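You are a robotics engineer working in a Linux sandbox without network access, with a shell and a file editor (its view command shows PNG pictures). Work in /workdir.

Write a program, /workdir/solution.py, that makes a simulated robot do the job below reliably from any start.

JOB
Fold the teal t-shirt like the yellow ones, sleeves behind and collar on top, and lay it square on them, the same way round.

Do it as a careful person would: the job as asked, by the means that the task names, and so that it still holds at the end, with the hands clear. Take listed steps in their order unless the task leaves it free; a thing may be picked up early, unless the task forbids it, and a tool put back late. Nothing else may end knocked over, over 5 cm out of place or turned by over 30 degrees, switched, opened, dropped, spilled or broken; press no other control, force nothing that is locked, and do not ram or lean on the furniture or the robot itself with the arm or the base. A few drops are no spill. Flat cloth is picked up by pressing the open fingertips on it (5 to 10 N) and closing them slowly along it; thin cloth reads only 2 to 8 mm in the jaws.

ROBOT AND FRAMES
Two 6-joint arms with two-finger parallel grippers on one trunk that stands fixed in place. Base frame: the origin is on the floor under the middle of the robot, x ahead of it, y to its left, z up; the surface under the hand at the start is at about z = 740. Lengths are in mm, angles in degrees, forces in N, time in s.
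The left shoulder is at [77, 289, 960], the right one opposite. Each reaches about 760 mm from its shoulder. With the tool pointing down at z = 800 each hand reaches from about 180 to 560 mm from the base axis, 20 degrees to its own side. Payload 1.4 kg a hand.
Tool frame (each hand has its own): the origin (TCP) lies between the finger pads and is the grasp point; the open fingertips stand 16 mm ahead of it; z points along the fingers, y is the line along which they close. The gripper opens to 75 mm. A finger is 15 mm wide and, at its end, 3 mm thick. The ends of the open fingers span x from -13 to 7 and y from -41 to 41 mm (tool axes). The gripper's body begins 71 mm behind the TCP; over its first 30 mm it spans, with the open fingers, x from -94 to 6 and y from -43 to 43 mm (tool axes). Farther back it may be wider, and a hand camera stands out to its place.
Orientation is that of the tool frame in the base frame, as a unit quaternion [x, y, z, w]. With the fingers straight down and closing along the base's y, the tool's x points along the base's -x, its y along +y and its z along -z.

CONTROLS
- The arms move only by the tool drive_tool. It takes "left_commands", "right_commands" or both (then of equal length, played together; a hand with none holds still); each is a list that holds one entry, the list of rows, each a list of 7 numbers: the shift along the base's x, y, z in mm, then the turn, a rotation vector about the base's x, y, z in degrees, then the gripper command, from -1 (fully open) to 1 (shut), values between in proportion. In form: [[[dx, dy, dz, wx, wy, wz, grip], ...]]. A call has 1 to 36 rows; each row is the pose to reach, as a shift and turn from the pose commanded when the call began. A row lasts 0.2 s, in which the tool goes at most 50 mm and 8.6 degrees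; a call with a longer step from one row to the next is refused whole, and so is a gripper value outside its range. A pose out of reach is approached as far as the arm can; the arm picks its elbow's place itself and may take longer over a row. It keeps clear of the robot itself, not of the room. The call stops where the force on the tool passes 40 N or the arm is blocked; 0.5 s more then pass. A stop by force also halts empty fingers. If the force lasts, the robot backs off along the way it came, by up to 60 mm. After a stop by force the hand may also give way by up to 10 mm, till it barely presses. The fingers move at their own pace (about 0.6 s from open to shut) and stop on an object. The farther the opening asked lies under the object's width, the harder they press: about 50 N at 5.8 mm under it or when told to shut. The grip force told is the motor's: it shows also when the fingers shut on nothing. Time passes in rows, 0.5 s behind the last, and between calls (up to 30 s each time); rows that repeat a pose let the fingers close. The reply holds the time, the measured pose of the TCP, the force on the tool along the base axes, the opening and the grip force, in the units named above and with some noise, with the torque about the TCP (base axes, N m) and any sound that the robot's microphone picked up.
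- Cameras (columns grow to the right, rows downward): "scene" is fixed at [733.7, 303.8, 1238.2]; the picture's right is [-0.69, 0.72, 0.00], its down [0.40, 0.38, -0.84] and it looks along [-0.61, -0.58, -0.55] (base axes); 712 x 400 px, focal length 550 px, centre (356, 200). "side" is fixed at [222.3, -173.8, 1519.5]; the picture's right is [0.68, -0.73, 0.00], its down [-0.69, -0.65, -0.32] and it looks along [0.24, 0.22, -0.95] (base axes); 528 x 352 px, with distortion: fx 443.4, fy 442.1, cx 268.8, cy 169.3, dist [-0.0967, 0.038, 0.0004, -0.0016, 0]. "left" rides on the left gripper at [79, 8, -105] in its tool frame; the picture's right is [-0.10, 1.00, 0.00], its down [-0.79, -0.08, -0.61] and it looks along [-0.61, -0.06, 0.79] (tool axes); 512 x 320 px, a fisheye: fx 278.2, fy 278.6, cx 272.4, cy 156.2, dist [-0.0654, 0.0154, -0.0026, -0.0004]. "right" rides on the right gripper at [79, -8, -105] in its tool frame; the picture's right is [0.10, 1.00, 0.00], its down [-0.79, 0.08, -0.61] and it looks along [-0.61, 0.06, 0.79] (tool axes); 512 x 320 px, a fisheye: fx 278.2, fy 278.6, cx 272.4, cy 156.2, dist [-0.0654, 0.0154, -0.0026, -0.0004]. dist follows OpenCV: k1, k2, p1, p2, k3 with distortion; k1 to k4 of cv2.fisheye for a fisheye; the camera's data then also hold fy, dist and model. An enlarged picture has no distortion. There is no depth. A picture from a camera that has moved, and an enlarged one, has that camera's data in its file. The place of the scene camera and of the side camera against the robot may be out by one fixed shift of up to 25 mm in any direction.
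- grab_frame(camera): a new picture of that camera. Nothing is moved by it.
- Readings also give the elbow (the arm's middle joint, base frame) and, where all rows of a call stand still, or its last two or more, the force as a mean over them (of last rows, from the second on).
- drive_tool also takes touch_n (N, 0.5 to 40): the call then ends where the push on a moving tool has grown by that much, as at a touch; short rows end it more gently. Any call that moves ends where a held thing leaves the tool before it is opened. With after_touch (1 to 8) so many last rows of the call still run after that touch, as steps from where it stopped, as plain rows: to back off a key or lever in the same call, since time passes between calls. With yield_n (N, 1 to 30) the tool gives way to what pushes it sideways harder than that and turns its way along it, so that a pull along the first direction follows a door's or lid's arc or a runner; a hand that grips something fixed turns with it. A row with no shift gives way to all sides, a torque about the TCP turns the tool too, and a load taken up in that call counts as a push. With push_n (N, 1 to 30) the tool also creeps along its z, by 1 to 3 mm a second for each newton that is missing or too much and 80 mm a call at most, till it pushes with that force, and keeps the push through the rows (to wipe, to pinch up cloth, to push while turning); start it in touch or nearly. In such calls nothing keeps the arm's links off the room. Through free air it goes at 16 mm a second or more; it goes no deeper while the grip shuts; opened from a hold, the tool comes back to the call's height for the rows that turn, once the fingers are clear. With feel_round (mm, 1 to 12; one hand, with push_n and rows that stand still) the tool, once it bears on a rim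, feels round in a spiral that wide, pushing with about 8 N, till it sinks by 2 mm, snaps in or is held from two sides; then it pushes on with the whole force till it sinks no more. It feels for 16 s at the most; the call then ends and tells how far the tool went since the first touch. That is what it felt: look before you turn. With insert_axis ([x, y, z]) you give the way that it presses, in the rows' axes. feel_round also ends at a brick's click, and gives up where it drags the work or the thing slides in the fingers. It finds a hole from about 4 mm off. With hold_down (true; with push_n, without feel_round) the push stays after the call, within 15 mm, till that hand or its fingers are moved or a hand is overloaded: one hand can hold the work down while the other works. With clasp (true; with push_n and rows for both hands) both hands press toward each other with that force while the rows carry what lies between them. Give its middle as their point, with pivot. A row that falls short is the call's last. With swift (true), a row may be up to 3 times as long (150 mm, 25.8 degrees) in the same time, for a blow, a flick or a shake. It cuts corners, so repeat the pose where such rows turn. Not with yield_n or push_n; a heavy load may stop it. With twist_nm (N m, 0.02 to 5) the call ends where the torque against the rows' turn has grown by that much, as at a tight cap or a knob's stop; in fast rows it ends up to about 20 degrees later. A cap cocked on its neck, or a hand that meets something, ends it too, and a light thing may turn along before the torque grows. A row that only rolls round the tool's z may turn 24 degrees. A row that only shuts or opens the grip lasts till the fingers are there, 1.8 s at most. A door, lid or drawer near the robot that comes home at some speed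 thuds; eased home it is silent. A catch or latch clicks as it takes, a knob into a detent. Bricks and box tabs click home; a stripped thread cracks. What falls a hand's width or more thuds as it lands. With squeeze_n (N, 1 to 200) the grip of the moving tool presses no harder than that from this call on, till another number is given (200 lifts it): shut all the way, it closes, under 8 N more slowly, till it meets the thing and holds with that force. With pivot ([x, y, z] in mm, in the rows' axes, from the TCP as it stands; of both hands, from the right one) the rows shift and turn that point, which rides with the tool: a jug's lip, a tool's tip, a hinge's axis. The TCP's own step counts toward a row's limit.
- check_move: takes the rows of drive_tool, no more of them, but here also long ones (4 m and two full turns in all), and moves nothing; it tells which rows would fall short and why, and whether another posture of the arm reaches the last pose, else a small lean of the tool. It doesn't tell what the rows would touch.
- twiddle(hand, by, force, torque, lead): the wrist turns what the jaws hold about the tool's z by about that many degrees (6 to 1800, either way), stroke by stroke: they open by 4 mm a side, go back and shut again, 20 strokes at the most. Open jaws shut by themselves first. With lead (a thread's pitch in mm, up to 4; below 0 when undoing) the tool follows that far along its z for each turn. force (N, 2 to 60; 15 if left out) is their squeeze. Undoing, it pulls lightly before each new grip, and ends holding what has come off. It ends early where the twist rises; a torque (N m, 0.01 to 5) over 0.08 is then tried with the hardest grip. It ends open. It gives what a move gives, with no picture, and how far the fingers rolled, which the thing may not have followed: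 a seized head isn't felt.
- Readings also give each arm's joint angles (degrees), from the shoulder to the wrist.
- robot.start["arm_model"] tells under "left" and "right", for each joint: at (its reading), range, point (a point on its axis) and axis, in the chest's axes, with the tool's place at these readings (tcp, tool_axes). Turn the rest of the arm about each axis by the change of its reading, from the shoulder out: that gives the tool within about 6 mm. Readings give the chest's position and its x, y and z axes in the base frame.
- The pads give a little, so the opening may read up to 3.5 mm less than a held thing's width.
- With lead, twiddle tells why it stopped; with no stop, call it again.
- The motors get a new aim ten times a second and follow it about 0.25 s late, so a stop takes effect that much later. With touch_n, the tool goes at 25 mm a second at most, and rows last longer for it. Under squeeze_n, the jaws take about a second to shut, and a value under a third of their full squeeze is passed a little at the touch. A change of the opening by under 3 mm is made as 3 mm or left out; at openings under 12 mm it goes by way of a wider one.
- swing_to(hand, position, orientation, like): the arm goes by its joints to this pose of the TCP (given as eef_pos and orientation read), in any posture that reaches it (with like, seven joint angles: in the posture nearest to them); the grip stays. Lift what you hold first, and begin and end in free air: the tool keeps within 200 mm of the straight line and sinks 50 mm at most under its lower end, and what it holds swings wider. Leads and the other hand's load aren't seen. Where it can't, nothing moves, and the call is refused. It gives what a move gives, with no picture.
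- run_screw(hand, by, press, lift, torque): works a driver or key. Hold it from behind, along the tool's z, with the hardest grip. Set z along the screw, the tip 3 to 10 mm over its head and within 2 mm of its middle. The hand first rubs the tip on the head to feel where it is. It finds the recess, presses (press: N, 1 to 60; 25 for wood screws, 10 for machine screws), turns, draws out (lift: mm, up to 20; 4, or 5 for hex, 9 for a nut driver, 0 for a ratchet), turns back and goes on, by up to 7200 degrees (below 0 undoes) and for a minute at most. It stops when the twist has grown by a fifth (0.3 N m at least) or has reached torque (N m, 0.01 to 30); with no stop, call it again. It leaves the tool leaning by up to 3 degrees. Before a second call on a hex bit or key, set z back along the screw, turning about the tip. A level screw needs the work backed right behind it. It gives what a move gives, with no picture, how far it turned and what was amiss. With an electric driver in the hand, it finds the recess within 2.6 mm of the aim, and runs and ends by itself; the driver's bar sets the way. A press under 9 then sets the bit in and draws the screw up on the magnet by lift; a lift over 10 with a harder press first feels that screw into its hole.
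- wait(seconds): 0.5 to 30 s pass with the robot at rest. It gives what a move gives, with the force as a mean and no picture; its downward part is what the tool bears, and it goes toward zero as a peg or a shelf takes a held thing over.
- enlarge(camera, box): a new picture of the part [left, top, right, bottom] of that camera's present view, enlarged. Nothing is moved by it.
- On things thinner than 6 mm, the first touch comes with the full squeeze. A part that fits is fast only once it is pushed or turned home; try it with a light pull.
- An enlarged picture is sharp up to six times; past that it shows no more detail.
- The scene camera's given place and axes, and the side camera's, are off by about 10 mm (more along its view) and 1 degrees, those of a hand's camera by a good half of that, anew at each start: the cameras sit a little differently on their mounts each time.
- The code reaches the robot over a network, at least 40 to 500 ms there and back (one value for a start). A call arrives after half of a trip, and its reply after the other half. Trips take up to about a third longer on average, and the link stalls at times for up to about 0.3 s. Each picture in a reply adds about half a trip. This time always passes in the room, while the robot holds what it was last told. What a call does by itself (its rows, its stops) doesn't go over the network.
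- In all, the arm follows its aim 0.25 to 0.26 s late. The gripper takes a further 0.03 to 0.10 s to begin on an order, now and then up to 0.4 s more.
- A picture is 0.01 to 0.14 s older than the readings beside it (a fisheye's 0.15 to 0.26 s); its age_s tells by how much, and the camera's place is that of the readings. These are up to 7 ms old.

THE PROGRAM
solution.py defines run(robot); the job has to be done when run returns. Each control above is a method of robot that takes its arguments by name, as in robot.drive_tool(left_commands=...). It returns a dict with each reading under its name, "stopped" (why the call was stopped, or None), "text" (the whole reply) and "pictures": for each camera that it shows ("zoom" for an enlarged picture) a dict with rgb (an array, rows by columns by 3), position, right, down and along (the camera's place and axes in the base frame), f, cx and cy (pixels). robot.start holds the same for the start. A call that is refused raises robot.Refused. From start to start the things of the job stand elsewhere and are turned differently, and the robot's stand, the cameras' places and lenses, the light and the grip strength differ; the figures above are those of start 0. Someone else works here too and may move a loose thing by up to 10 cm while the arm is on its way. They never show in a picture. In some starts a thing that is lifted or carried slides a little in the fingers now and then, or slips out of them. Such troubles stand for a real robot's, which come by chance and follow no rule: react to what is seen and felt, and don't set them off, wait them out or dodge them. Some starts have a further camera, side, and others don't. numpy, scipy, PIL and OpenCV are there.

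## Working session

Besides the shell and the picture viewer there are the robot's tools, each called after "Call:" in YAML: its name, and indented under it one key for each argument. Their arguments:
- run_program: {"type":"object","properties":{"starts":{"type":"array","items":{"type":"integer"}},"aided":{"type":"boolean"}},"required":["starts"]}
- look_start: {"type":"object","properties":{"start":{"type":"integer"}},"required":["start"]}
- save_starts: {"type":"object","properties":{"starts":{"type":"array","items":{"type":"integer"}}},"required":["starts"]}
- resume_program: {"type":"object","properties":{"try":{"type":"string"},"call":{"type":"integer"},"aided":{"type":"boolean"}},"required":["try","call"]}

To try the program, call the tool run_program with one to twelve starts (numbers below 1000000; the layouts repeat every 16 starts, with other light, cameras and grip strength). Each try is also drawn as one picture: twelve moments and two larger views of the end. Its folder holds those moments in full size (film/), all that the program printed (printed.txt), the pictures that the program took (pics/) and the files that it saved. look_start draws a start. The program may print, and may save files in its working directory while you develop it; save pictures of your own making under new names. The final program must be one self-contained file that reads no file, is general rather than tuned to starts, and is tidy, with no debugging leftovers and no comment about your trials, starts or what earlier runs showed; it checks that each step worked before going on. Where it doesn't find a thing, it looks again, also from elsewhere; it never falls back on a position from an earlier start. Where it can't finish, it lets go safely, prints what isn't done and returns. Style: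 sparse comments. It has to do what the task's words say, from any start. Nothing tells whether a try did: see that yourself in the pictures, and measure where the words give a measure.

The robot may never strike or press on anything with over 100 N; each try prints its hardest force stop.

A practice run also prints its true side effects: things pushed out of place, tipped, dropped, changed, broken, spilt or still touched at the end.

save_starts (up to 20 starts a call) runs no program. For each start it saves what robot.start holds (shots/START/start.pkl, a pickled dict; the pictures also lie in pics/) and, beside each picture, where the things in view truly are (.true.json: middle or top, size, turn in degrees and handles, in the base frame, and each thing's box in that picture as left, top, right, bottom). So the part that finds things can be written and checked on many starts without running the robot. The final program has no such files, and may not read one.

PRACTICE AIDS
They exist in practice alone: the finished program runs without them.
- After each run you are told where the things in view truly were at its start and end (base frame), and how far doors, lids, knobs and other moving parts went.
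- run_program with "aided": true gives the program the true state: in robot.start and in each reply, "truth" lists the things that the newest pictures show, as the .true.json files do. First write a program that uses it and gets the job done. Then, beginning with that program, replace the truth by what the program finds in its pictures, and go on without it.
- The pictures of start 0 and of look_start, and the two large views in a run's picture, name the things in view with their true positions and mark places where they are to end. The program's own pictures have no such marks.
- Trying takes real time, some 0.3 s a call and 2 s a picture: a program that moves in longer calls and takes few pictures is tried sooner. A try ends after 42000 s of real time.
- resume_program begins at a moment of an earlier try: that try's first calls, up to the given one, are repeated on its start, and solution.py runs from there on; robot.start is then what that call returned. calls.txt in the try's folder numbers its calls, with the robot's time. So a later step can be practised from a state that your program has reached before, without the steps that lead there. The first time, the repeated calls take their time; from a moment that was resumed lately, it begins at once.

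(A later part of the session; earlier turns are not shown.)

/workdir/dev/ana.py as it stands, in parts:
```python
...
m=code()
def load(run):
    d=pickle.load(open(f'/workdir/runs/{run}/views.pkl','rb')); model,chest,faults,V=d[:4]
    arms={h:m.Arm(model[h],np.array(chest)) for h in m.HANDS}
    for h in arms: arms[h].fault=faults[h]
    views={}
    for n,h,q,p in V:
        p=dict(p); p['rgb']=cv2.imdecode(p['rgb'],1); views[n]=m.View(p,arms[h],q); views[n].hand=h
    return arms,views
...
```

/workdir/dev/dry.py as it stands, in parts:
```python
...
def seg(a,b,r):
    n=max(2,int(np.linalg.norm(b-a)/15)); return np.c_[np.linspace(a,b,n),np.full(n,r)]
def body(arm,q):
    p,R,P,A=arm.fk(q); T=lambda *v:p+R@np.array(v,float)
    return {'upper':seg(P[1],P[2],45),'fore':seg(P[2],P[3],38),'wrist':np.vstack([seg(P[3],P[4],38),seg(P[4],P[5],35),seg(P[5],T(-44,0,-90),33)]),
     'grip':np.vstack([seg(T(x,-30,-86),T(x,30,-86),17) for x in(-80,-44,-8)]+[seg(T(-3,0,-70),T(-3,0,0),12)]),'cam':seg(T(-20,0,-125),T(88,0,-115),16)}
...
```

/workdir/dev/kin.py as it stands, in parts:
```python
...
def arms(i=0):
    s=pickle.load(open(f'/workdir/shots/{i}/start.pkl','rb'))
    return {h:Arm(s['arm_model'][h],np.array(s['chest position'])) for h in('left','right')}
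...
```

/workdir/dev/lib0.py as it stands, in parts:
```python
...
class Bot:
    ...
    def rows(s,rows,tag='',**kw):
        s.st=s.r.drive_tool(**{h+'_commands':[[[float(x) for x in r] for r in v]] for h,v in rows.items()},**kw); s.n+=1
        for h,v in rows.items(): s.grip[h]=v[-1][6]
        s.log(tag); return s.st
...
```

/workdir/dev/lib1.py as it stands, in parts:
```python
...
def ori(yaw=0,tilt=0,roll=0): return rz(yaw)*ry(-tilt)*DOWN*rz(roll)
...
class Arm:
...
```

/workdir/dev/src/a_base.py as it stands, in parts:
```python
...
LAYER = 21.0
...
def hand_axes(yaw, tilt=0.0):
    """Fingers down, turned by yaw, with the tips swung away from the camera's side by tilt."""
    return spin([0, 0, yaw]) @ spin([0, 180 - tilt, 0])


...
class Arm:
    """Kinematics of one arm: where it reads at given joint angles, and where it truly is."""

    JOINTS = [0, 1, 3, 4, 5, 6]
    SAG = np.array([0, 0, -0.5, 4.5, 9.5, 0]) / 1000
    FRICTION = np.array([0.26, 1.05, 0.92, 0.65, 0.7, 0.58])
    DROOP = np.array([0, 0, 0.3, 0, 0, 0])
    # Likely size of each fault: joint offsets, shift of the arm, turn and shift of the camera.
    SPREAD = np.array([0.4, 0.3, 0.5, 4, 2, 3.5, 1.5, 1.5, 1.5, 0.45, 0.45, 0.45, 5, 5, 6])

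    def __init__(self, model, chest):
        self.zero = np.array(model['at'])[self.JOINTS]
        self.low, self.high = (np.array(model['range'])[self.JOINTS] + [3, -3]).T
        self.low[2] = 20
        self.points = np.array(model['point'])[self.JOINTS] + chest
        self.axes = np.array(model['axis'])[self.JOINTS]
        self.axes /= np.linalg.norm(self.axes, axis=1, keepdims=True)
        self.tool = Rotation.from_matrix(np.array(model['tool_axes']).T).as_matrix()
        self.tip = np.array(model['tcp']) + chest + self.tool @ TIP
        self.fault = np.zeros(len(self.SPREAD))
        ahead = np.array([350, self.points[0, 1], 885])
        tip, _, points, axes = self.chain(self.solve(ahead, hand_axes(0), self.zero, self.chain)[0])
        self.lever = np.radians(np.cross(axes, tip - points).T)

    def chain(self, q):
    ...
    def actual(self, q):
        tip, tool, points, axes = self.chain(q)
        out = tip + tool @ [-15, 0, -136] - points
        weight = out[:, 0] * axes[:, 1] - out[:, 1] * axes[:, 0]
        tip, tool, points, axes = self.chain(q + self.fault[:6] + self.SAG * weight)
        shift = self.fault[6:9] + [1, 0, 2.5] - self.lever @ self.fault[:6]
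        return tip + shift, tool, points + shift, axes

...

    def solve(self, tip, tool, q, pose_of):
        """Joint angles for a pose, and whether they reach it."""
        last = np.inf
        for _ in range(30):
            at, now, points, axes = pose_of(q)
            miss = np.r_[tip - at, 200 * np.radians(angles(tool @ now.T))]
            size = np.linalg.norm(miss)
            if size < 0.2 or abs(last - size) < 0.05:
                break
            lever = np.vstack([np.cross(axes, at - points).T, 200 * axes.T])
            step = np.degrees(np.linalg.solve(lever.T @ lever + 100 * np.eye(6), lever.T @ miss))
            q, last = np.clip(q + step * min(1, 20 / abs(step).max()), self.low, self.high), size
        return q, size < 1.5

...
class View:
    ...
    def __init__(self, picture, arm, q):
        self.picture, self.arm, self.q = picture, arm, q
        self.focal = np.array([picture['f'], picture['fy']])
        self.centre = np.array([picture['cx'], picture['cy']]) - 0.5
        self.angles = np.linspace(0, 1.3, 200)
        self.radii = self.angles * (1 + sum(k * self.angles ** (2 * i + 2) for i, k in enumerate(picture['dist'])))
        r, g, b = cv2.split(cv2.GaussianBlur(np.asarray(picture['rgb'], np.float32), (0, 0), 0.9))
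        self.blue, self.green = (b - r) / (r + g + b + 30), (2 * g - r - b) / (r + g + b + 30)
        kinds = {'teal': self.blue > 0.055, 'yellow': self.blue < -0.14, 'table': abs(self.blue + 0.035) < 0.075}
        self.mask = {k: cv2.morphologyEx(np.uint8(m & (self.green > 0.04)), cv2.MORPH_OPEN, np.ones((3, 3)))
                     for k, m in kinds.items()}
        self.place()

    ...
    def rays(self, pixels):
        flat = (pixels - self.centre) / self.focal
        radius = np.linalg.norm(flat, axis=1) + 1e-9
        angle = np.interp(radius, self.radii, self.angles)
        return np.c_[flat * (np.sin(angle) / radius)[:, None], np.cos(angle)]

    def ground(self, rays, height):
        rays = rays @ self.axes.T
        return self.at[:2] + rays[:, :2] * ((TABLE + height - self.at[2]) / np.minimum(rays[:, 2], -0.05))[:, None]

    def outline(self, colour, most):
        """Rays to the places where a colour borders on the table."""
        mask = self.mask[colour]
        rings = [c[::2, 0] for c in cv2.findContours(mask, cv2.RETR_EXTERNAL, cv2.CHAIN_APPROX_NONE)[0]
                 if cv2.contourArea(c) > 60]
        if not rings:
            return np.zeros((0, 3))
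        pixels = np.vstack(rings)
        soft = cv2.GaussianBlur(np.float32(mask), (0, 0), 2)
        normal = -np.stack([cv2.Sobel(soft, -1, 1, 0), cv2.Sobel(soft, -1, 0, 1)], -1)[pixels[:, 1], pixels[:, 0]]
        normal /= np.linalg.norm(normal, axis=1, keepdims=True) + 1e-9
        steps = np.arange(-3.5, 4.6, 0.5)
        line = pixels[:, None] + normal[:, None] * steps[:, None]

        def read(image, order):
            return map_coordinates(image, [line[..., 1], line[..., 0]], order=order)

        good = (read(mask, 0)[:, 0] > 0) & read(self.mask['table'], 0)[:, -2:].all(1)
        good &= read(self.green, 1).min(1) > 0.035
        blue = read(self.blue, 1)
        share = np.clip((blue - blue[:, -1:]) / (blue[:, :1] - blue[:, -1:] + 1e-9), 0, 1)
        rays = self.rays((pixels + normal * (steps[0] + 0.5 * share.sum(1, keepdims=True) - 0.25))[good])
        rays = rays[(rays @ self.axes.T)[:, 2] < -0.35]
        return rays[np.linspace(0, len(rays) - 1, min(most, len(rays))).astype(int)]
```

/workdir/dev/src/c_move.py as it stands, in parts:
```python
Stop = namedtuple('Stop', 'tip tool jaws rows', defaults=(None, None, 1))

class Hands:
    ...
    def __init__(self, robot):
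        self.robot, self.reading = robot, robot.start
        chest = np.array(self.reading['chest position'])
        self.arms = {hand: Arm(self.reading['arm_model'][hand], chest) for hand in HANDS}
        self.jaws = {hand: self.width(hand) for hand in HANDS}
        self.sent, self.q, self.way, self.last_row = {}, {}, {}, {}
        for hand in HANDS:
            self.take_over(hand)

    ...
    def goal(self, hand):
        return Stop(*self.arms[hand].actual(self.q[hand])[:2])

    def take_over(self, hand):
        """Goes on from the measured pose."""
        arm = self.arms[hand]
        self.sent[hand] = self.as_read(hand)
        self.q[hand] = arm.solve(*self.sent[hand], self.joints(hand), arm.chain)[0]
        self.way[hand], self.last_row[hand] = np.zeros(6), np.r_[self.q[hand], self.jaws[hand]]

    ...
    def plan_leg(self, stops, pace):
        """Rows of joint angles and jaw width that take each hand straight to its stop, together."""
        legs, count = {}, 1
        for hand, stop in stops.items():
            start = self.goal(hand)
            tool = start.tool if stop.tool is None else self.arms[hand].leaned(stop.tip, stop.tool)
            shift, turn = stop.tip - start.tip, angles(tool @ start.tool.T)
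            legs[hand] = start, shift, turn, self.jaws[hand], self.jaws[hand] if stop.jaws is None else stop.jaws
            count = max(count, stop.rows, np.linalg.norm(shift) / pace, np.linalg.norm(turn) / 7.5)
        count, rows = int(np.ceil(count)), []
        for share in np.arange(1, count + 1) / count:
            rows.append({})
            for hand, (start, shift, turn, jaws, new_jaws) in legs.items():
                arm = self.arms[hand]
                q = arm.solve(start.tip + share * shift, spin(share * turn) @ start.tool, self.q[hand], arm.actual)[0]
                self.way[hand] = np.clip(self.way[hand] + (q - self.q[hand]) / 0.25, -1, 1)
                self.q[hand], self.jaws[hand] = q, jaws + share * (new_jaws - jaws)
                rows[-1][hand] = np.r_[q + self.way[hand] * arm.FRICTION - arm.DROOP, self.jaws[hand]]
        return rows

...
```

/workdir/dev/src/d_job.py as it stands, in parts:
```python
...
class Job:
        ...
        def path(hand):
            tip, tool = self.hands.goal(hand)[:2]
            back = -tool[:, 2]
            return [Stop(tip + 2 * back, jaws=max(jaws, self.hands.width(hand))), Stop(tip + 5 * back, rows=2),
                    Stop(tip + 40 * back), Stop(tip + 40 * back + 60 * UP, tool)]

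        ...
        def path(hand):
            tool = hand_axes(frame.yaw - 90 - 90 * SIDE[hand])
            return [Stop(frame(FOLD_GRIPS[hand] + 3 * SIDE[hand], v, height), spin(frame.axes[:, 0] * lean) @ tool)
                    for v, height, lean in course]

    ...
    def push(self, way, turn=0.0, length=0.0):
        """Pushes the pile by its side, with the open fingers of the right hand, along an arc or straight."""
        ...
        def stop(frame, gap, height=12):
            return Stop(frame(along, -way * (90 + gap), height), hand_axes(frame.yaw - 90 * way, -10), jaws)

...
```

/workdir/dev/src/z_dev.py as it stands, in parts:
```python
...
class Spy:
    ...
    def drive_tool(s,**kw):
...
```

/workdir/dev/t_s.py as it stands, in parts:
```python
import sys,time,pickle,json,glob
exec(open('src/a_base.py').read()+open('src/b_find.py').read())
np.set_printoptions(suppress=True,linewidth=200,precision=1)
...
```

View /tmp/m.png

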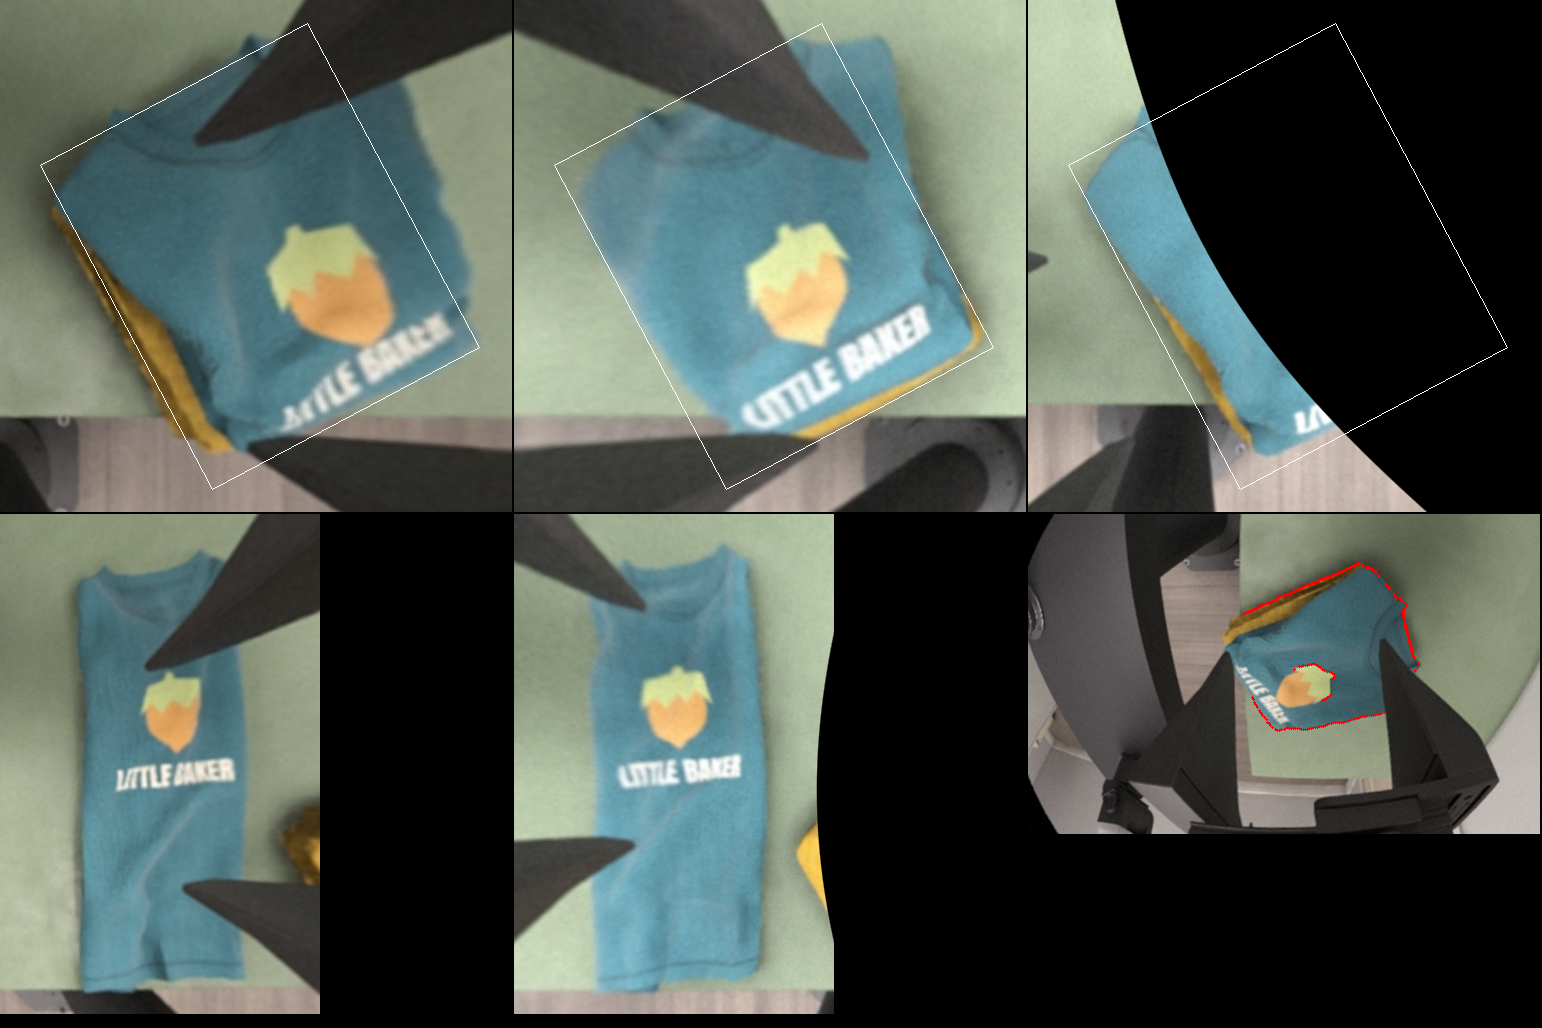

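View /tmp/m2.png

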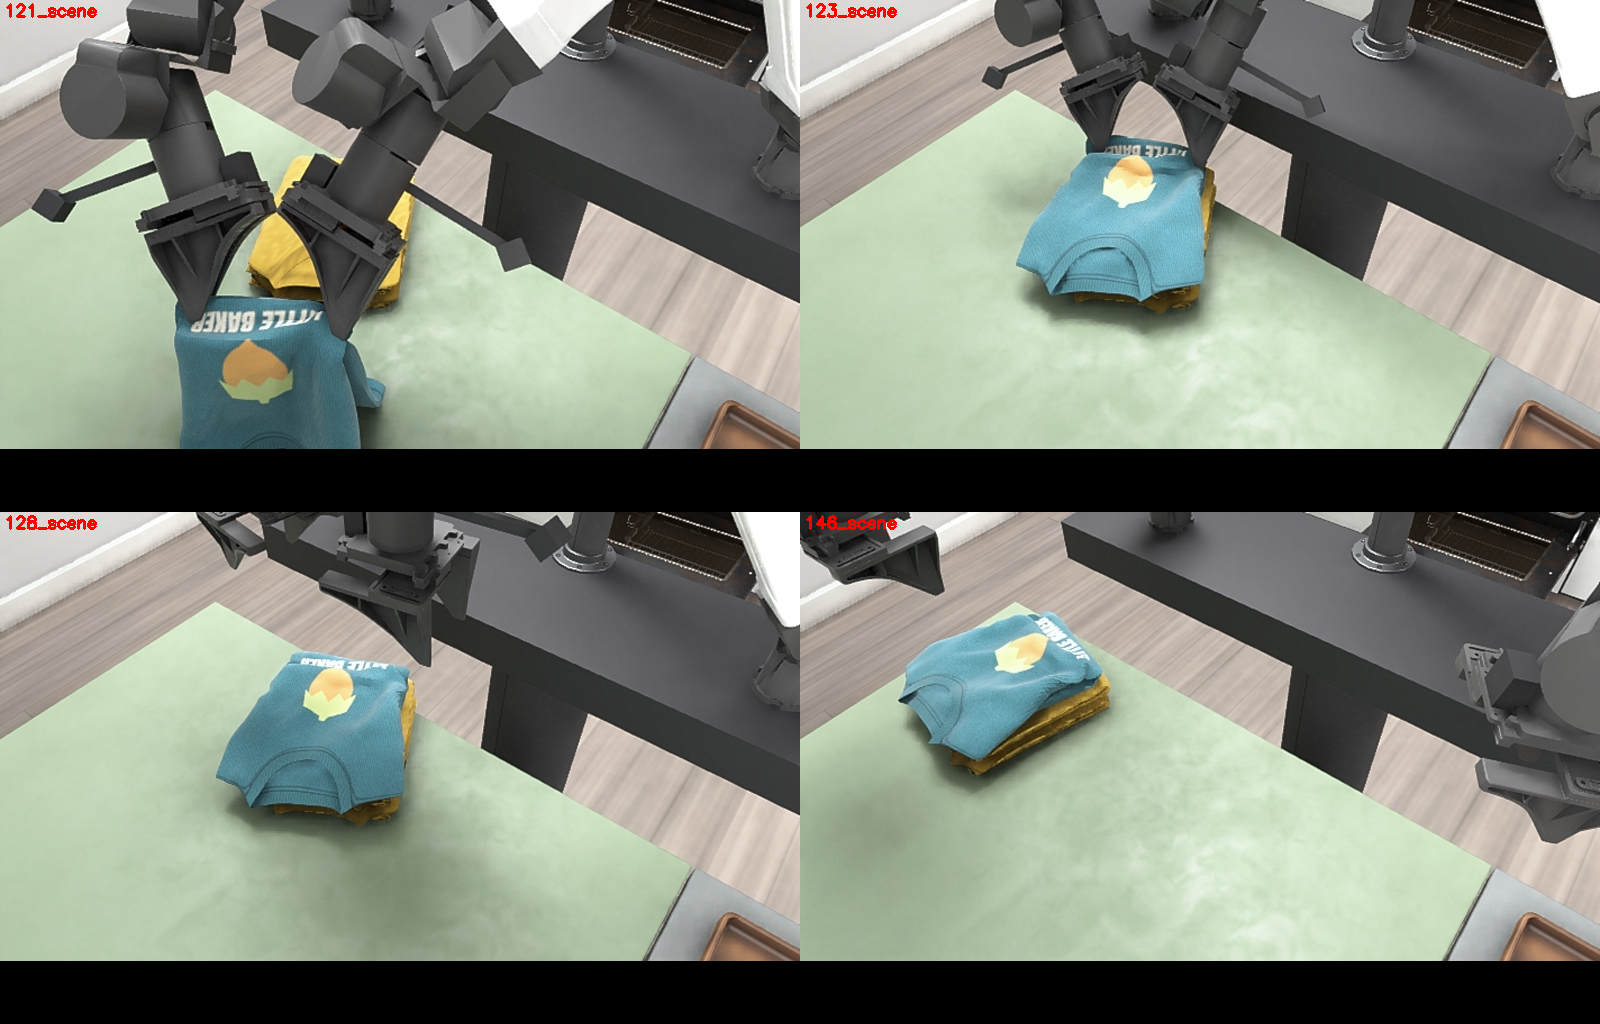

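```bash
cd /workdir/dev; ls /workdir/runs | tr '\n' ' '; echo; cat e6.py | tail -50; sed -n 1,25p cal2.py; cat cal7.py | head -40
```

```text
002_start1 003_start1 005_start1 005_start177 005_start33 005_start49 005_start81 006_start1 006_start161 006_start17 006_start177 006_start33 006_start49 006_start65 006_start81 007_start1 007_start113 007_start129 007_start145 007_start161 007_start17 007_start177 007_start33 007_start49 007_start65 007_start81 007_start97 008_start1 008_start113 008_start129 008_start145 008_start161 008_start17 008_start177 008_start33 008_start49 008_start65 008_start81 008_start97 009_start0 009_start10 009_start11 009_start13 009_start14 009_start15 009_start2 009_start3 009_start4 009_start5 009_start6 009_start7 010_start0 010_start1 010_start10 010_start11 010_start2 010_start3 010_start4 010_start5 010_start6 010_start7 010_start8 010_start9 
import sys,pickle
POSES=[(330,150,950,0,0,0),(330,150,830,0,0,0),(400,180,960,-80,5,0),(400,180,830,-90,0,0),(300,130,850,-90,0,0),(450,150,830,-90,25,0),(560,120,820,-35,25,0),(350,130,830,60,0,0),
 (280,140,900,-45,0,0),(480,90,900,-90,25,30),(300,90,860,-90,25,25),(420,140,1020,-30,20,0),(330,150,950,0,0,0),(350,150,930,30,-10,0),(520,120,900,-60,35,0),(400,180,960,-80,5,0),(380,220,900,-110,0,0),(300,200,980,-40,0,0)]
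def run(robot):
    b=Bot(robot); dry=type(robot).__name__=='Fake'; rec=[]
    if not dry: sys.stdout=open('log.txt','w')
    t=[t for t in robot.start['truth'] if 'teal' in t['name']][0]; h=t['own_corners'][0][0]; c=t['centre'][1]
    def keep(r,tag): rec.append((tag,{k:v for k,v in r.items() if k not in('text',)}))
    keep(robot.start,'start')
    for x,y,z,yaw,tilt,lean in POSES:
        g={}
        for k,s in(('left',1),('right',-1)):
            p=[x,s*y+c*.5,z]; R=ry(-lean)*ori(s*yaw,tilt); g[k]=[(p,R,-1),(p,R,-1,2)]
        b.path(g,45,'pose')
        for k in HS: keep(robot.grab_frame(camera=k),k)
    for yaw,tilt,x in((0,0,h+90),(-90,0,h+150),(-90,25,h+120)):
        P={'left':np.array([x,c+222,TZ]),'right':np.array([x,c-(222 if yaw else 215),TZ])}; R={'left':ori(yaw,tilt),'right':ori(-yaw,tilt)}
        b.path({k:[(P[k]+[0,0,90],R[k],gcmd(48)),(P[k]+[0,0,25],R[k]),(P[k]+[0,0,25],None)] for k in HS},45,'hover')
        for k in HS: keep(robot.grab_frame(camera=k),k)
        for z in(12,4,-4,-12,-20):
            b.path({k:[(P[k]+[0,0,z],None,None,2),(P[k]+[0,0,z],None,None,2)] for k in HS},45,'touch'); keep(b.st,'touch%d'%z)
            if z in(-4,-20):
                for k in HS: keep(robot.grab_frame(camera=k),'t'+k)
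        b.path({k:[(P[k]+[0,0,90],None)] for k in HS},45,'up')
    if not dry:
        for tag,r in rec:
            for p in r.get('pictures',{}).values(): p['rgb']=cv2.imencode('.png',np.asarray(p['rgb']))[1]
        pickle.dump(rec,open('rec.pkl','wb'))
from vis import *
import pickle,sys
from lib1 import TIP,Arm
def loadrec(s):
    rec=pickle.load(open(f'../runs/009_start{s}/rec.pkl','rb'))
    for tag,r in rec:
        for p in r.get('pictures',{}).values(): p['rgb']=cv2.imdecode(p['rgb'],1)
    for cam,sg in(('left',1),('right',-1)):
        st=rec[0][1]; A=lambda p:np.array([p['right'],p['down'],p['along']]).T
        M=Rot.from_quat(st[cam+'_orientation']).inv()*Rot.from_matrix(A(st['pictures'][cam])); arm=Arm(st['arm_model'][cam],np.array([0,0,960.])); arm.rng=arm.rng+[-9,9]; q=arm.at
        for tag,r in rec:
            if tag in(cam,'t'+cam):
                p=r['pictures'][cam]; R=Rot.from_matrix(A(p))*M.inv(); pos=np.array(p['position'])-R.apply([79,8*sg,-105]); q=arm.ik(pos,R,q)[0]
                r[cam+'_orientation']=R.as_quat(); r[cam+'_eef_pos']=pos; r[cam+'_joint angles']=np.insert(q,2,0); r[cam+'_contact_force']=None
    return rec
if __name__=='__main__':
  out={}
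  for s in [0,2,3,4,5,6,7,10,11,13,14,15]:
    rec=loadrec(s); st=rec[0][1]
    t=[t for t in st['truth'] if 'teal' in t['name']][0]; o=np.array([t['own_corners'][1][0]-.3,t['centre'][1]])
    for cam in('left','right'):
        L=[]
        for tag,r in rec:
            if tag not in(cam,'start','t'+cam): continue
            R=Rot.from_quat(r[cam+'_orientation']); tip=np.array(r[cam+'_eef_pos'])+R.apply(TIP)
from cal4 import *
from lib1 import ori
ds=[]
for (s,cam),(m,L,T) in D.items():
    L=[l for l in L if l['tip'][2]>760 and l['n']>90 and l['med']<.65]; d=Data(m,L)
    q=d.arm.ik(np.array([350,300*(1 if cam=='left' else -1),900.]),ori(0))[0]; pp,R,P,A=d.arm.fk(q); d.J=np.radians(np.cross(A,pp-P).T); ds.append(d)
pr=np.r_[.4,.4,.5,4,2,3.5,[.45]*3,4,4,6,[0]*6,2,2,2,[0]*12]; on=pr>0
def cost(g,show=False,back=1):
    C=0; X=[]
    for d in ds:
        p,R,P,A=fkv(d.arm,d.q); c=p+R@np.array([g[0],0,-120]); d.g=(np.cross(c[:,None]-P,[0,0,-1])*A).sum(2)/1000
        x0=np.zeros(33); x0[27:33]=back*np.array([-.12,-.04,.06,-.05,-.04,-.1]); x0[13:18]=g[1:6]; x0[18:21]=g[6],0,g[7]
        def full(y):
            x=x0.copy(); x[on]+=y*pr[on]; x[18:21]-=d.J@x[:6]; return x
        if not hasattr(d,'w'):
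            d.w=np.ones(len(d.L)); d.y=np.zeros(on.sum())
        for it in range(3 if show else 1):
            f=lambda y:np.r_[(d.w[:,None]*d.res(full(y))).ravel(),y]
            if show or not hasattr(d,'Jy'):
                r=least_squares(f,d.y,max_nfev=6); d.y=r.x; d.Jy=r.jac
            if show: r=np.sqrt((d.res(full(d.y))**2).mean(1)); d.w=1/np.sqrt(1+(r/2)**4)
        if show: r=least_squares(f,d.y,max_nfev=6); d.y=r.x; d.Jy=r.jac
        r0=f(d.y); r0=r0-d.Jy@np.linalg.lstsq(d.Jy,r0,rcond=None)[0]; X.append(r0)
    if show: print(np.round(g,2),round(sum(x@x for x in X)),'\n',np.mean([d.y*pr[on] for d in ds],0),'\n',np.std([d.y*pr[on] for d in ds],0))
    return np.concatenate(X)
g=np.array([-30,0,-.5,4,8.6,0,1,2.])
for it in range(3):
    cost(g,True); g=least_squares(cost,g,max_nfev=4,x_scale=[10,1,1,1,1,1,1,1]).x
cost(g,True); cost(g,True,0)
for g in ([-30,0,0,4,8,0,1,2],[-44,0,0,4,8,0,1,2],[0,0,0,4,8,0,1,2]): cost(np.array(g,float),True)
```

```bash
cd /workdir/dev; cat > t_k.py <<'E'
from ana import *
import lib1
from scipy.spatial.transform import Rotation as Rot
np.set_printoptions(suppress=True,linewidth=200,precision=2)
D=[];T=[]
for s in [0,2,3,4,5,6,7,10,11,13,14,15]:
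    rec=pickle.load(open(f'../runs/009_start{s}/rec.pkl','rb')); st=rec[0][1]
    t=[t for t in st['truth'] if 'teal' in t['name']][0]; h=t['own_corners'][0][0]; c=t['centre'][1]
    tr=[(tag,r) for tag,r in rec if tag.startswith('touch')]
    for hand,sg in(('left',1),('right',-1)):
        a=m.Arm(st['arm_model'][hand],np.array(st['chest position']))
        for k,(yaw,tilt,x) in enumerate(((0,0,h+90),(-90,0,h+150),(-90,25,h+120))):
            for tag,r in tr[5*k:5*k+5]:
                z=int(tag[5:]); P=np.array([x,c+sg*(222 if yaw else 215),lib1.TZ+z]); R=lib1.ori(sg*yaw,tilt).as_matrix()
                q=np.array(r[hand+'_joint angles'])[m.Arm.JOINTS]; Rr=Rot.from_quat(r[hand+'_orientation']).as_matrix(); tcp=np.array(r[hand+'_eef_pos'])
                qm=a.solve(tcp+Rr@m.TIP,Rr,q,a.chain)[0]; qc,ok=a.solve(P,R,q,a.chain)
                _,_,pts,ax=a.chain(qm); F=np.array(r[hand+'_contact_force']); M=np.array(r[hand+'_ft_torque'])
                tau=np.cross(ax,(tcp-pts)/1000)@F+ax@M
                if ok: D.append(qc-qm); T.append(tau)
                if s==0 and hand=='left': print(z,(qc-qm),tau,F)
D=np.array(D);T=np.array(T)
for j in range(6):
    p=np.polyfit(np.radians(D[:,j]),T[:,j],1); print(j,p,np.corrcoef(D[:,j],T[:,j])[0,1].round(2),np.std(T[:,j]-np.polyval(p,np.radians(D[:,j]))).round(2))
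E
OMP_NUM_THREADS=1 python3 t_k.py
```

```text
12 [ 0.78  1.9  -0.64 -0.33  0.47  1.91] [ 0.19 -0.71 -0.45  0.09 -0.15 -0.06] [ 0.2 -0.5  2.5]
4 [ 0.87  1.57 -0.35 -0.5   0.56  1.89] [ 0.17 -0.57 -0.33  0.1  -0.12 -0.05] [ 0.1 -0.4  2.1]
-4 [ 0.89  1.35  0.08 -0.7   0.56  1.91] [ 0.26 -0.8  -0.37  0.19 -0.2  -0.01] [-0.2 -0.7  3. ]
-12 [ 0.87  2.33 -0.13 -1.46  0.55  1.9 ] [ 0.1  -2.27 -1.24  0.21 -0.06 -0.07] [ 0.5 -0.3  7.6]
-20 [ 0.87  3.63  0.05 -2.93  0.55  1.89] [ 0.14 -3.19 -0.82  1.07 -0.04 -0.11] [-1.9  0.8 12.7]
12 [ 0.2   1.09  0.54 -0.7   0.49 -0.46] [-0.15 -0.8  -0.43  0.09  0.09 -0.  ] [0.3 0.3 2.5]
4 [ 0.22  1.18  0.52 -0.77  0.49 -0.44] [-0.43 -0.85 -0.47  0.08  0.23  0.03] [0.7 0.8 2.6]
-4 [ 0.21  1.22  0.59 -0.87  0.49 -0.44] [-0.46 -0.77 -0.29  0.15  0.2   0.08] [0.2 1.  2.5]
-12 [ 0.17  1.69  0.62 -1.48  0.47 -0.48] [-0.18 -1.67 -0.77  0.22  0.15  0.01] [0.2 0.4 5.2]
-20 [ 0.17  2.87  0.76 -2.8   0.47 -0.48] [-0.11 -2.97 -0.83  0.83  0.24  0.08] [-1.6  1.  10.3]
12 [-0.44  0.65  0.69 -0.73 -1.02 -0.48] [ 0.15 -0.51 -0.24  0.1  -0.09  0.09] [-0.3 -0.5  2.1]
4 [-0.35  0.88  0.52 -0.77 -0.86 -0.41] [ 0.21 -0.85 -0.92 -0.28 -0.15  0.06] [ 1.  -1.4  2.2]
-4 [-0.25  1.06  0.34 -0.7  -0.8  -0.32] [ 0.4  -0.8  -0.61 -0.07 -0.21  0.08] [ 0.1 -1.5  2.6]
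-12 [-0.1   1.75  0.56 -1.75 -0.47 -0.43] [-0.19 -1.93 -0.41  0.47 -0.03  0.08] [-1.7  1.5  8. ]
-20 [-0.09  3.23  0.78 -3.49 -0.11 -0.43] [-0.39 -3.62 -0.63  0.96 -0.13  0.09] [-3.5  3.4 15.2]
0 [-1.16  0.07] -0.03 0.26
1 [-67.23   0.36] -0.96 0.34
2 [-14.63  -0.51] -0.23 0.34
3 [-18.9   -0.16] -0.86 0.24
4 [ 4.89 -0.05] 0.23 0.19
5 [-3.43  0.05] -0.6 0.07
```

```bash
cd /workdir/dev; python3 - <<'E'
import json,glob
print(json.dumps(json.load(open(sorted(glob.glob('/workdir/shots/1/pics/*scene.true.json'))[0])))[:1500])
E
grep -c "press<pinch" /workdir/runs/010_start[1-8]/log.txt; grep -h "^\[[0-9]*\] pinch" /workdir/runs/010_start[1-8]/log.txt | sed -E 's/.*pinch<([a-z_]*).*F=(\[[^]]*\]) w=([0-9.]*) \|.*F=(\[[^]]*\]) w=([0-9.]*).*/\1 \3 \5/' | sort | tr '\n' ';'; grep -h "FOUND the shirt with one" /workdir/runs/010_start[1-8]/log.txt | cut -c45-; python3 - <<'E'
import sys; sys.path.insert(0,'/workdir/dev')
from ana import *
st=pickle.load(open('/workdir/shots/2/start.pkl','rb')); a=m.Arm(st['arm_model']['right'],np.array(st['chest position']))
q=a.solve(np.array([400,-300,750.]),m.hand_axes(0),a.zero,a.chain)[0]; t,R,P,A=a.chain(q); print(q.round(),P.round(),A.round(2))
E
```

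```text
{"time_s": 0.0, "things": [{"name": "teal t-shirt", "centre": [474.0, -15.0, 742.0], "corners": [[243.0, 152.0, 742.0], [243.0, -181.0, 742.0], [589.0, -267.0, 743.0], [589.0, 237.0, 743.0]], "top_z": 748.0, "own_corners": [[243.0, 152.0, 742.0], [243.0, -181.0, 742.0], [589.0, -267.0, 743.0], [589.0, 237.0, 743.0]], "lies_open": 1.0, "neck": [677.0, -15.0, 742.0], "box": [61, 230, 464, 400]}, {"name": "folded yellow t-shirt", "centre": [423.0, -389.0, 771.0], "size": [189.0, 229.0, 21.0], "yaw": -90.0, "tilt": 0, "foot_top_z": [761.0, 782.0], "box": [234, 159, 355, 209]}, {"name": "folded yellow t-shirt", "centre": [433.0, -386.0, 750.0], "size": [189.0, 229.0, 21.0], "yaw": -93.0, "tilt": 0, "foot_top_z": [738.0, 762.0], "box": [231, 182, 355, 220]}, {"name": "wooden tray", "centre": [403.0, 425.0, 752.0], "size": [245.0, 320.0, 25.0], "yaw": -90.0, "tilt": 0, "foot_top_z": [740.0, 765.0]}]}
/workdir/runs/010_start1/log.txt:2
/workdir/runs/010_start2/log.txt:2
/workdir/runs/010_start3/log.txt:2
/workdir/runs/010_start4/log.txt:2
/workdir/runs/010_start5/log.txt:2
/workdir/runs/010_start6/log.txt:2
/workdir/runs/010_start7/log.txt:2
/workdir/runs/010_start8/log.txt:3
fold_far_side 3.0 4.0;fold_far_side 3.1 3.6;fold_far_side 3.3 3.6;fold_far_side 3.5 3.7;fold_far_side 3.6 2.9;fold_far_side 4.0 3.2;fold_far_side 4.2 3.3;fold_far_side 4.4 3.3;fold_near_side 3.5 3.3;fold_near_side 3.5 3.5;fold_near_side 3.6 3.1;fold_near_side 3.6 4.0;fold_near_side 3.8 3.6;fold_near_side 3.9 3.9;fold_near_side 4.0 4.0;fold_near_side 4.7 3.0;lay_on_pile 7.7 7.3;t hem=[ 372. -210.] yaw=90.7 mid=[370.  19.] 90.7 edges=[[88, 90, 89], [300, 300, 300]] match=0.99
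t hem=[ 376. -103.] yaw=91.1 mid=[371. 126.] 91.1 edges=[[86, 76, 85], [300, 300, 300]] match=0.97
t hem=[ 371. -212.] yaw=91.1 mid=[366.  17.] 91.1 edges=[[91, 88, 79], [300, 300, 300]] match=0.99
t hem=[ 374. -195.] yaw=92.7 mid=[364.  34.] 92.7 edges=[[85, 82, 75], [300, 300, 300]] match=0.97
t hem=[ 362. -110.] yaw=90.5 mid=[360. 119.] 90.5 edges=[[84, 74, 72], [300, 300, 300]] match=0.96
t hem=[ 370. -207.] yaw=92.7 mid=[359.  22.] 92.7 edges=[[82, 76, 64], [300, 300, 300]] match=0.97
t hem=[ 362. -100.] yaw=90.0 mid=[362. 129.] 90.0 edges=[[80, 80, 79], [300, 300, 300]] match=0.89
t hem=[ 371. -147.] yaw=93.6 mid=[357.  81.] 93.6 edges=[[92, 79, 63], [300, 300, 300]] match=0.99
[ -0.  39. 103.  37.  90.  -0.] [[  60. -300.  919.]
 [  80. -300.  960.]
 [ 247. -300. 1164.]
 [ 444. -300. 1006.]
 [ 484. -300.  932.]
 [ 444. -300.  897.]] [[ 0.  0.  1.]
 [ 0.  1.  0.]
 [ 0.  1. -0.]
 [ 0.  1.  0.]
 [-1.  0. -0.]
 [ 0. -0. -1.]]
```

```bash
cd /workdir/dev; cp -r src src_010; python3 - <<'E'
def sub(p,*pairs):
    s=open(p).read()
    for a,b in pairs:
        assert s.count(a)==1,(p,a,s.count(a))
        s=s.replace(a,b)
    open(p,'w').write(s)
sub('dry.py',("seg(P[5],T(-44,0,-90),33)])","seg(P[5],T(-44,0,-90),33),seg(P[4],P[4]-25*A[4],38)])"))
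sub('src/a_base.py',
("        self.low[2] = 20\n","        self.low[2] = 38\n"),
("    DROOP = np.array([0, 0, 0.3, 0, 0, 0])\n","    DROOP = np.array([0, 0, 0.3, 0, 0, 0])\n    STIFFNESS = np.array([70, 70, 70, 20, 20, 20])\n"),
("    def solve(self, tip, tool, q, pose_of):",'''    def bend(self, q, push):
        """How far each joint has to be driven on for the fingertips to press down with this force."""
        tip, _, points, axes = self.chain(q)
        return np.degrees(-push * np.cross(axes, tip - points)[:, 2] / 1000 / self.STIFFNESS)

    def solve(self, tip, tool, q, pose_of):'''),
("        self.blue, self.green = (b - r) / (r + g + b + 30), (2 * g - r - b) / (r + g + b + 30)\n",
 "        self.light, self.blue, self.green = g, (b - r) / (r + g + b + 30), (2 * g - r - b) / (r + g + b + 30)\n"),
('''        mask = self.mask[colour]
        rings = [c[::2, 0] for c in cv2.findContours(mask, cv2.RETR_EXTERNAL, cv2.CHAIN_APPROX_NONE)[0]
                 if cv2.contourArea(c) > 60]
''','''        mask = self.mask[colour]
        rings = [c[::2, 0] for c in cv2.findContours(mask, cv2.RETR_EXTERNAL, cv2.CHAIN_APPROX_NONE)[0]]
        rings = [ring for ring in rings if len(ring) > 15 and self.area(ring) > 4000]
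'''),
("    def outline(self, colour, most):",'''    def area(self, ring):
        return cv2.contourArea(np.float32(self.ground(self.rays(ring), LAYER)))

    def outline(self, colour, most):'''),
("        good &= read(self.green, 1).min(1) > 0.035\n","        light = read(self.light, 1)\n        good &= (read(self.green, 1).min(1) > 0.035) & (light[:, -1] > 0.55 * light[:, 0])\n"),
)
sub('src/c_move.py',
("Stop = namedtuple('Stop', 'tip tool jaws rows', defaults=(None, None, 1))","Stop = namedtuple('Stop', 'tip tool jaws rows push', defaults=(None, None, 1, 0.0))"),
("self.sent, self.q, self.way, self.last_row = {}, {}, {}, {}","self.sent, self.q, self.way, self.push, self.last_row = {}, {}, {}, {}, {}"),
("        return Stop(*self.arms[hand].actual(self.q[hand])[:2])","        return Stop(*self.arms[hand].actual(self.q[hand])[:2], self.jaws[hand], 1, self.push[hand])"),
("        self.way[hand], self.last_row[hand] = np.zeros(6), np.r_[self.q[hand], self.jaws[hand]]","        self.way[hand], self.push[hand] = np.zeros(6), 0.0\n        self.last_row[hand] = np.r_[self.q[hand], self.jaws[hand]]"),
("""            legs[hand] = start, shift, turn, self.jaws[hand], self.jaws[hand] if stop.jaws is None else stop.jaws
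""","""            legs[hand] = start, shift, turn, 0 if stop.jaws is None else stop.jaws - start.jaws, stop.push - start.push
"""),
("(start, shift, turn, jaws, new_jaws) in legs","(start, shift, turn, opening, pushing) in legs"),
("""                self.q[hand], self.jaws[hand] = q, jaws + share * (new_jaws - jaws)
                rows[-1][hand] = np.r_[q + self.way[hand] * arm.FRICTION - arm.DROOP, self.jaws[hand]]
""","""                self.q[hand] = q
                self.jaws[hand], self.push[hand] = start.jaws + share * opening, start.push + share * pushing
                ahead = self.way[hand] * arm.FRICTION - arm.DROOP + arm.bend(q, self.push[hand])
                rows[-1][hand] = np.r_[q + ahead, self.jaws[hand]]
"""),
)
E
grep -n "short = " -B3 -A8 src/c_move.py
```

```text
94-                    for p, r, w in (pose[hand] for pose in part)]]
95-                self.sent[hand] = part[-1][hand][:2]
96-            self.reading = self.robot.drive_tool(**commands)
97:            short = [hand for hand in paths if np.linalg.norm(self.as_read(hand)[0] - self.sent[hand][0]) > 50]
98-            if self.reading['stopped'] or short:
99-                for hand in paths:
100-                    self.take_over(hand)
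101-                return False
102-        return True
103-
104-
105-def both(path):
```

```bash
cd /workdir; cat > solution.py <<'E'
import numpy as np
def run(robot):
    def show(tag,r):
        print('##',tag,[k for k in r if k not in robot.start], r['stopped'], r['t'], r['left_eef_pos'], r['right_eef_pos'])
        print([l for l in r['text'].split('\n') if l.split(':')[0] not in r])
    s=robot.start; L=np.array(s['left_eef_pos']); R=np.array(s['right_eef_pos'])
    def rows(d,n): return [[[*(np.array(d)*(i+1)/n).tolist(),0,0,0,-1] for i in range(n)]]
    show('near',robot.drive_tool(left_commands=rows([0,-150,0],6),right_commands=rows([0,150,0],6)))
    show('still',robot.drive_tool(left_commands=rows([0,0,0],2),right_commands=rows([0,0,0],2)))
    show('back',robot.drive_tool(left_commands=rows([0,150,0],6),right_commands=rows([0,-150,0],6)))
    show('far',robot.drive_tool(right_commands=rows([280,-100,0],10)))
    show('back',robot.drive_tool(right_commands=rows([-280,100,0],10)))
    r=robot.check_move(right_commands=rows([500,0,0],2)); print(r.keys(), r['text'])
    r=robot.check_move(left_commands=rows([0,-350,0],4),right_commands=rows([0,250,0],4)); print(r['text'])
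    show('swing',robot.swing_to(hand='right',position=R.tolist(),orientation=s['right_orientation']))
    print(L,R)
E
```

```text
(no output)
```

Call:
run_program:
  starts: [1]
  aided: true

```text
start 1: the program ran to its end; ended at 12 s after 8 calls; force stops 0; side effects: none; picture: runs/011_start1/film.png
truly, at the start (base frame, mm): teal t-shirt middle [474.0, -15.0, 742.0], its own corners (two of the hem, then the upper outer ends) [[243.0, 152.0, 742.0], [243.0, -181.0, 742.0], [589.0, -267.0, 743.0], [589.0, 237.0, 743.0]], the middle of its top edge [677.0, -15.0, 742.0], 100% lying open; folded yellow t-shirt middle [423.0, -389.0, 771.0], turned -90.0 degrees; folded yellow t-shirt middle [433.0, -386.0, 750.0], turned -93.0 degrees; wooden tray middle [403.0, 425.0, 752.0], turned -90.0 degrees
truly, at the end (base frame, mm): teal t-shirt middle [474.0, -15.0, 742.0], its own corners (two of the hem, then the upper outer ends) [[243.0, 152.0, 742.0], [243.0, -181.0, 742.0], [589.0, -267.0, 743.0], [589.0, 237.0, 743.0]], the middle of its top edge [677.0, -15.0, 742.0], 100% lying open; folded yellow t-shirt middle [423.0, -389.0, 771.0], turned -90.0 degrees; folded yellow t-shirt middle [433.0, -386.0, 750.0], turned -93.0 degrees; wooden tray middle [403.0, 425.0, 752.0], turned -90.0 degrees
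## near ['left hand out of reach, approached as far as the arm can', 'right hand out of reach, approached as far as the arm can', "left joints allow a turn about the tool's z of", "right joints allow a turn about the tool's z of"] None 1.6 [314.0, 37.2, 953.5] [353.8, -89.4, 953.4]
[]
## still ['left_mean force', 'right_mean force', "left joints allow a turn about the tool's z of", "right joints allow a turn about the tool's z of"] None 2.9 [313.2, 37.1, 953.4] [352.2, -89.7, 953.8]
[]
## back ["left joints allow a turn about the tool's z of", "right joints allow a turn about the tool's z of"] None 4.9 [314.4, 181.9, 950.6] [352.2, -234.9, 949.5]
[]
## far ['right hand out of reach, approached as far as the arm can', "right joints allow a turn about the tool's z of"] None 6.8 [315.0, 183.6, 950.1] [481.6, -279.7, 954.4]
[]
## back ["right joints allow a turn about the tool's z of"] None 9.7 [314.9, 183.7, 950.1] [202.1, -181.2, 952.2]
[]
dict_keys(['stopped', 'text', 'right hand would fall short', 'truth', 'pictures']) right hand would fall short: row 2 (row 2: joint 4 at its end (1 is at the shoulder); short by 231.0 mm and 0.0 degrees; no clear posture reaches the last pose from here)
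left hand would fall short: row 3, 4 (row 3: the arm would meet the other arm; short by 66.0 mm and 0.0 degrees; no clear posture reaches the last pose from here; it does with the tool turned by [-30.0, 0.0, 0.0] degrees about the base axes)
right hand would fall short: row 3 (row 3: the arm would meet the other arm; short by 41.0 mm and 0.0 degrees; another posture of the arm reaches the last pose)
## swing [] None 11.9 [314.8, 183.8, 950.0] [350.7, -172.9, 950.7]
[]
[314.6 114.4 951.5] [ 353.3 -175.4  952.2]
```

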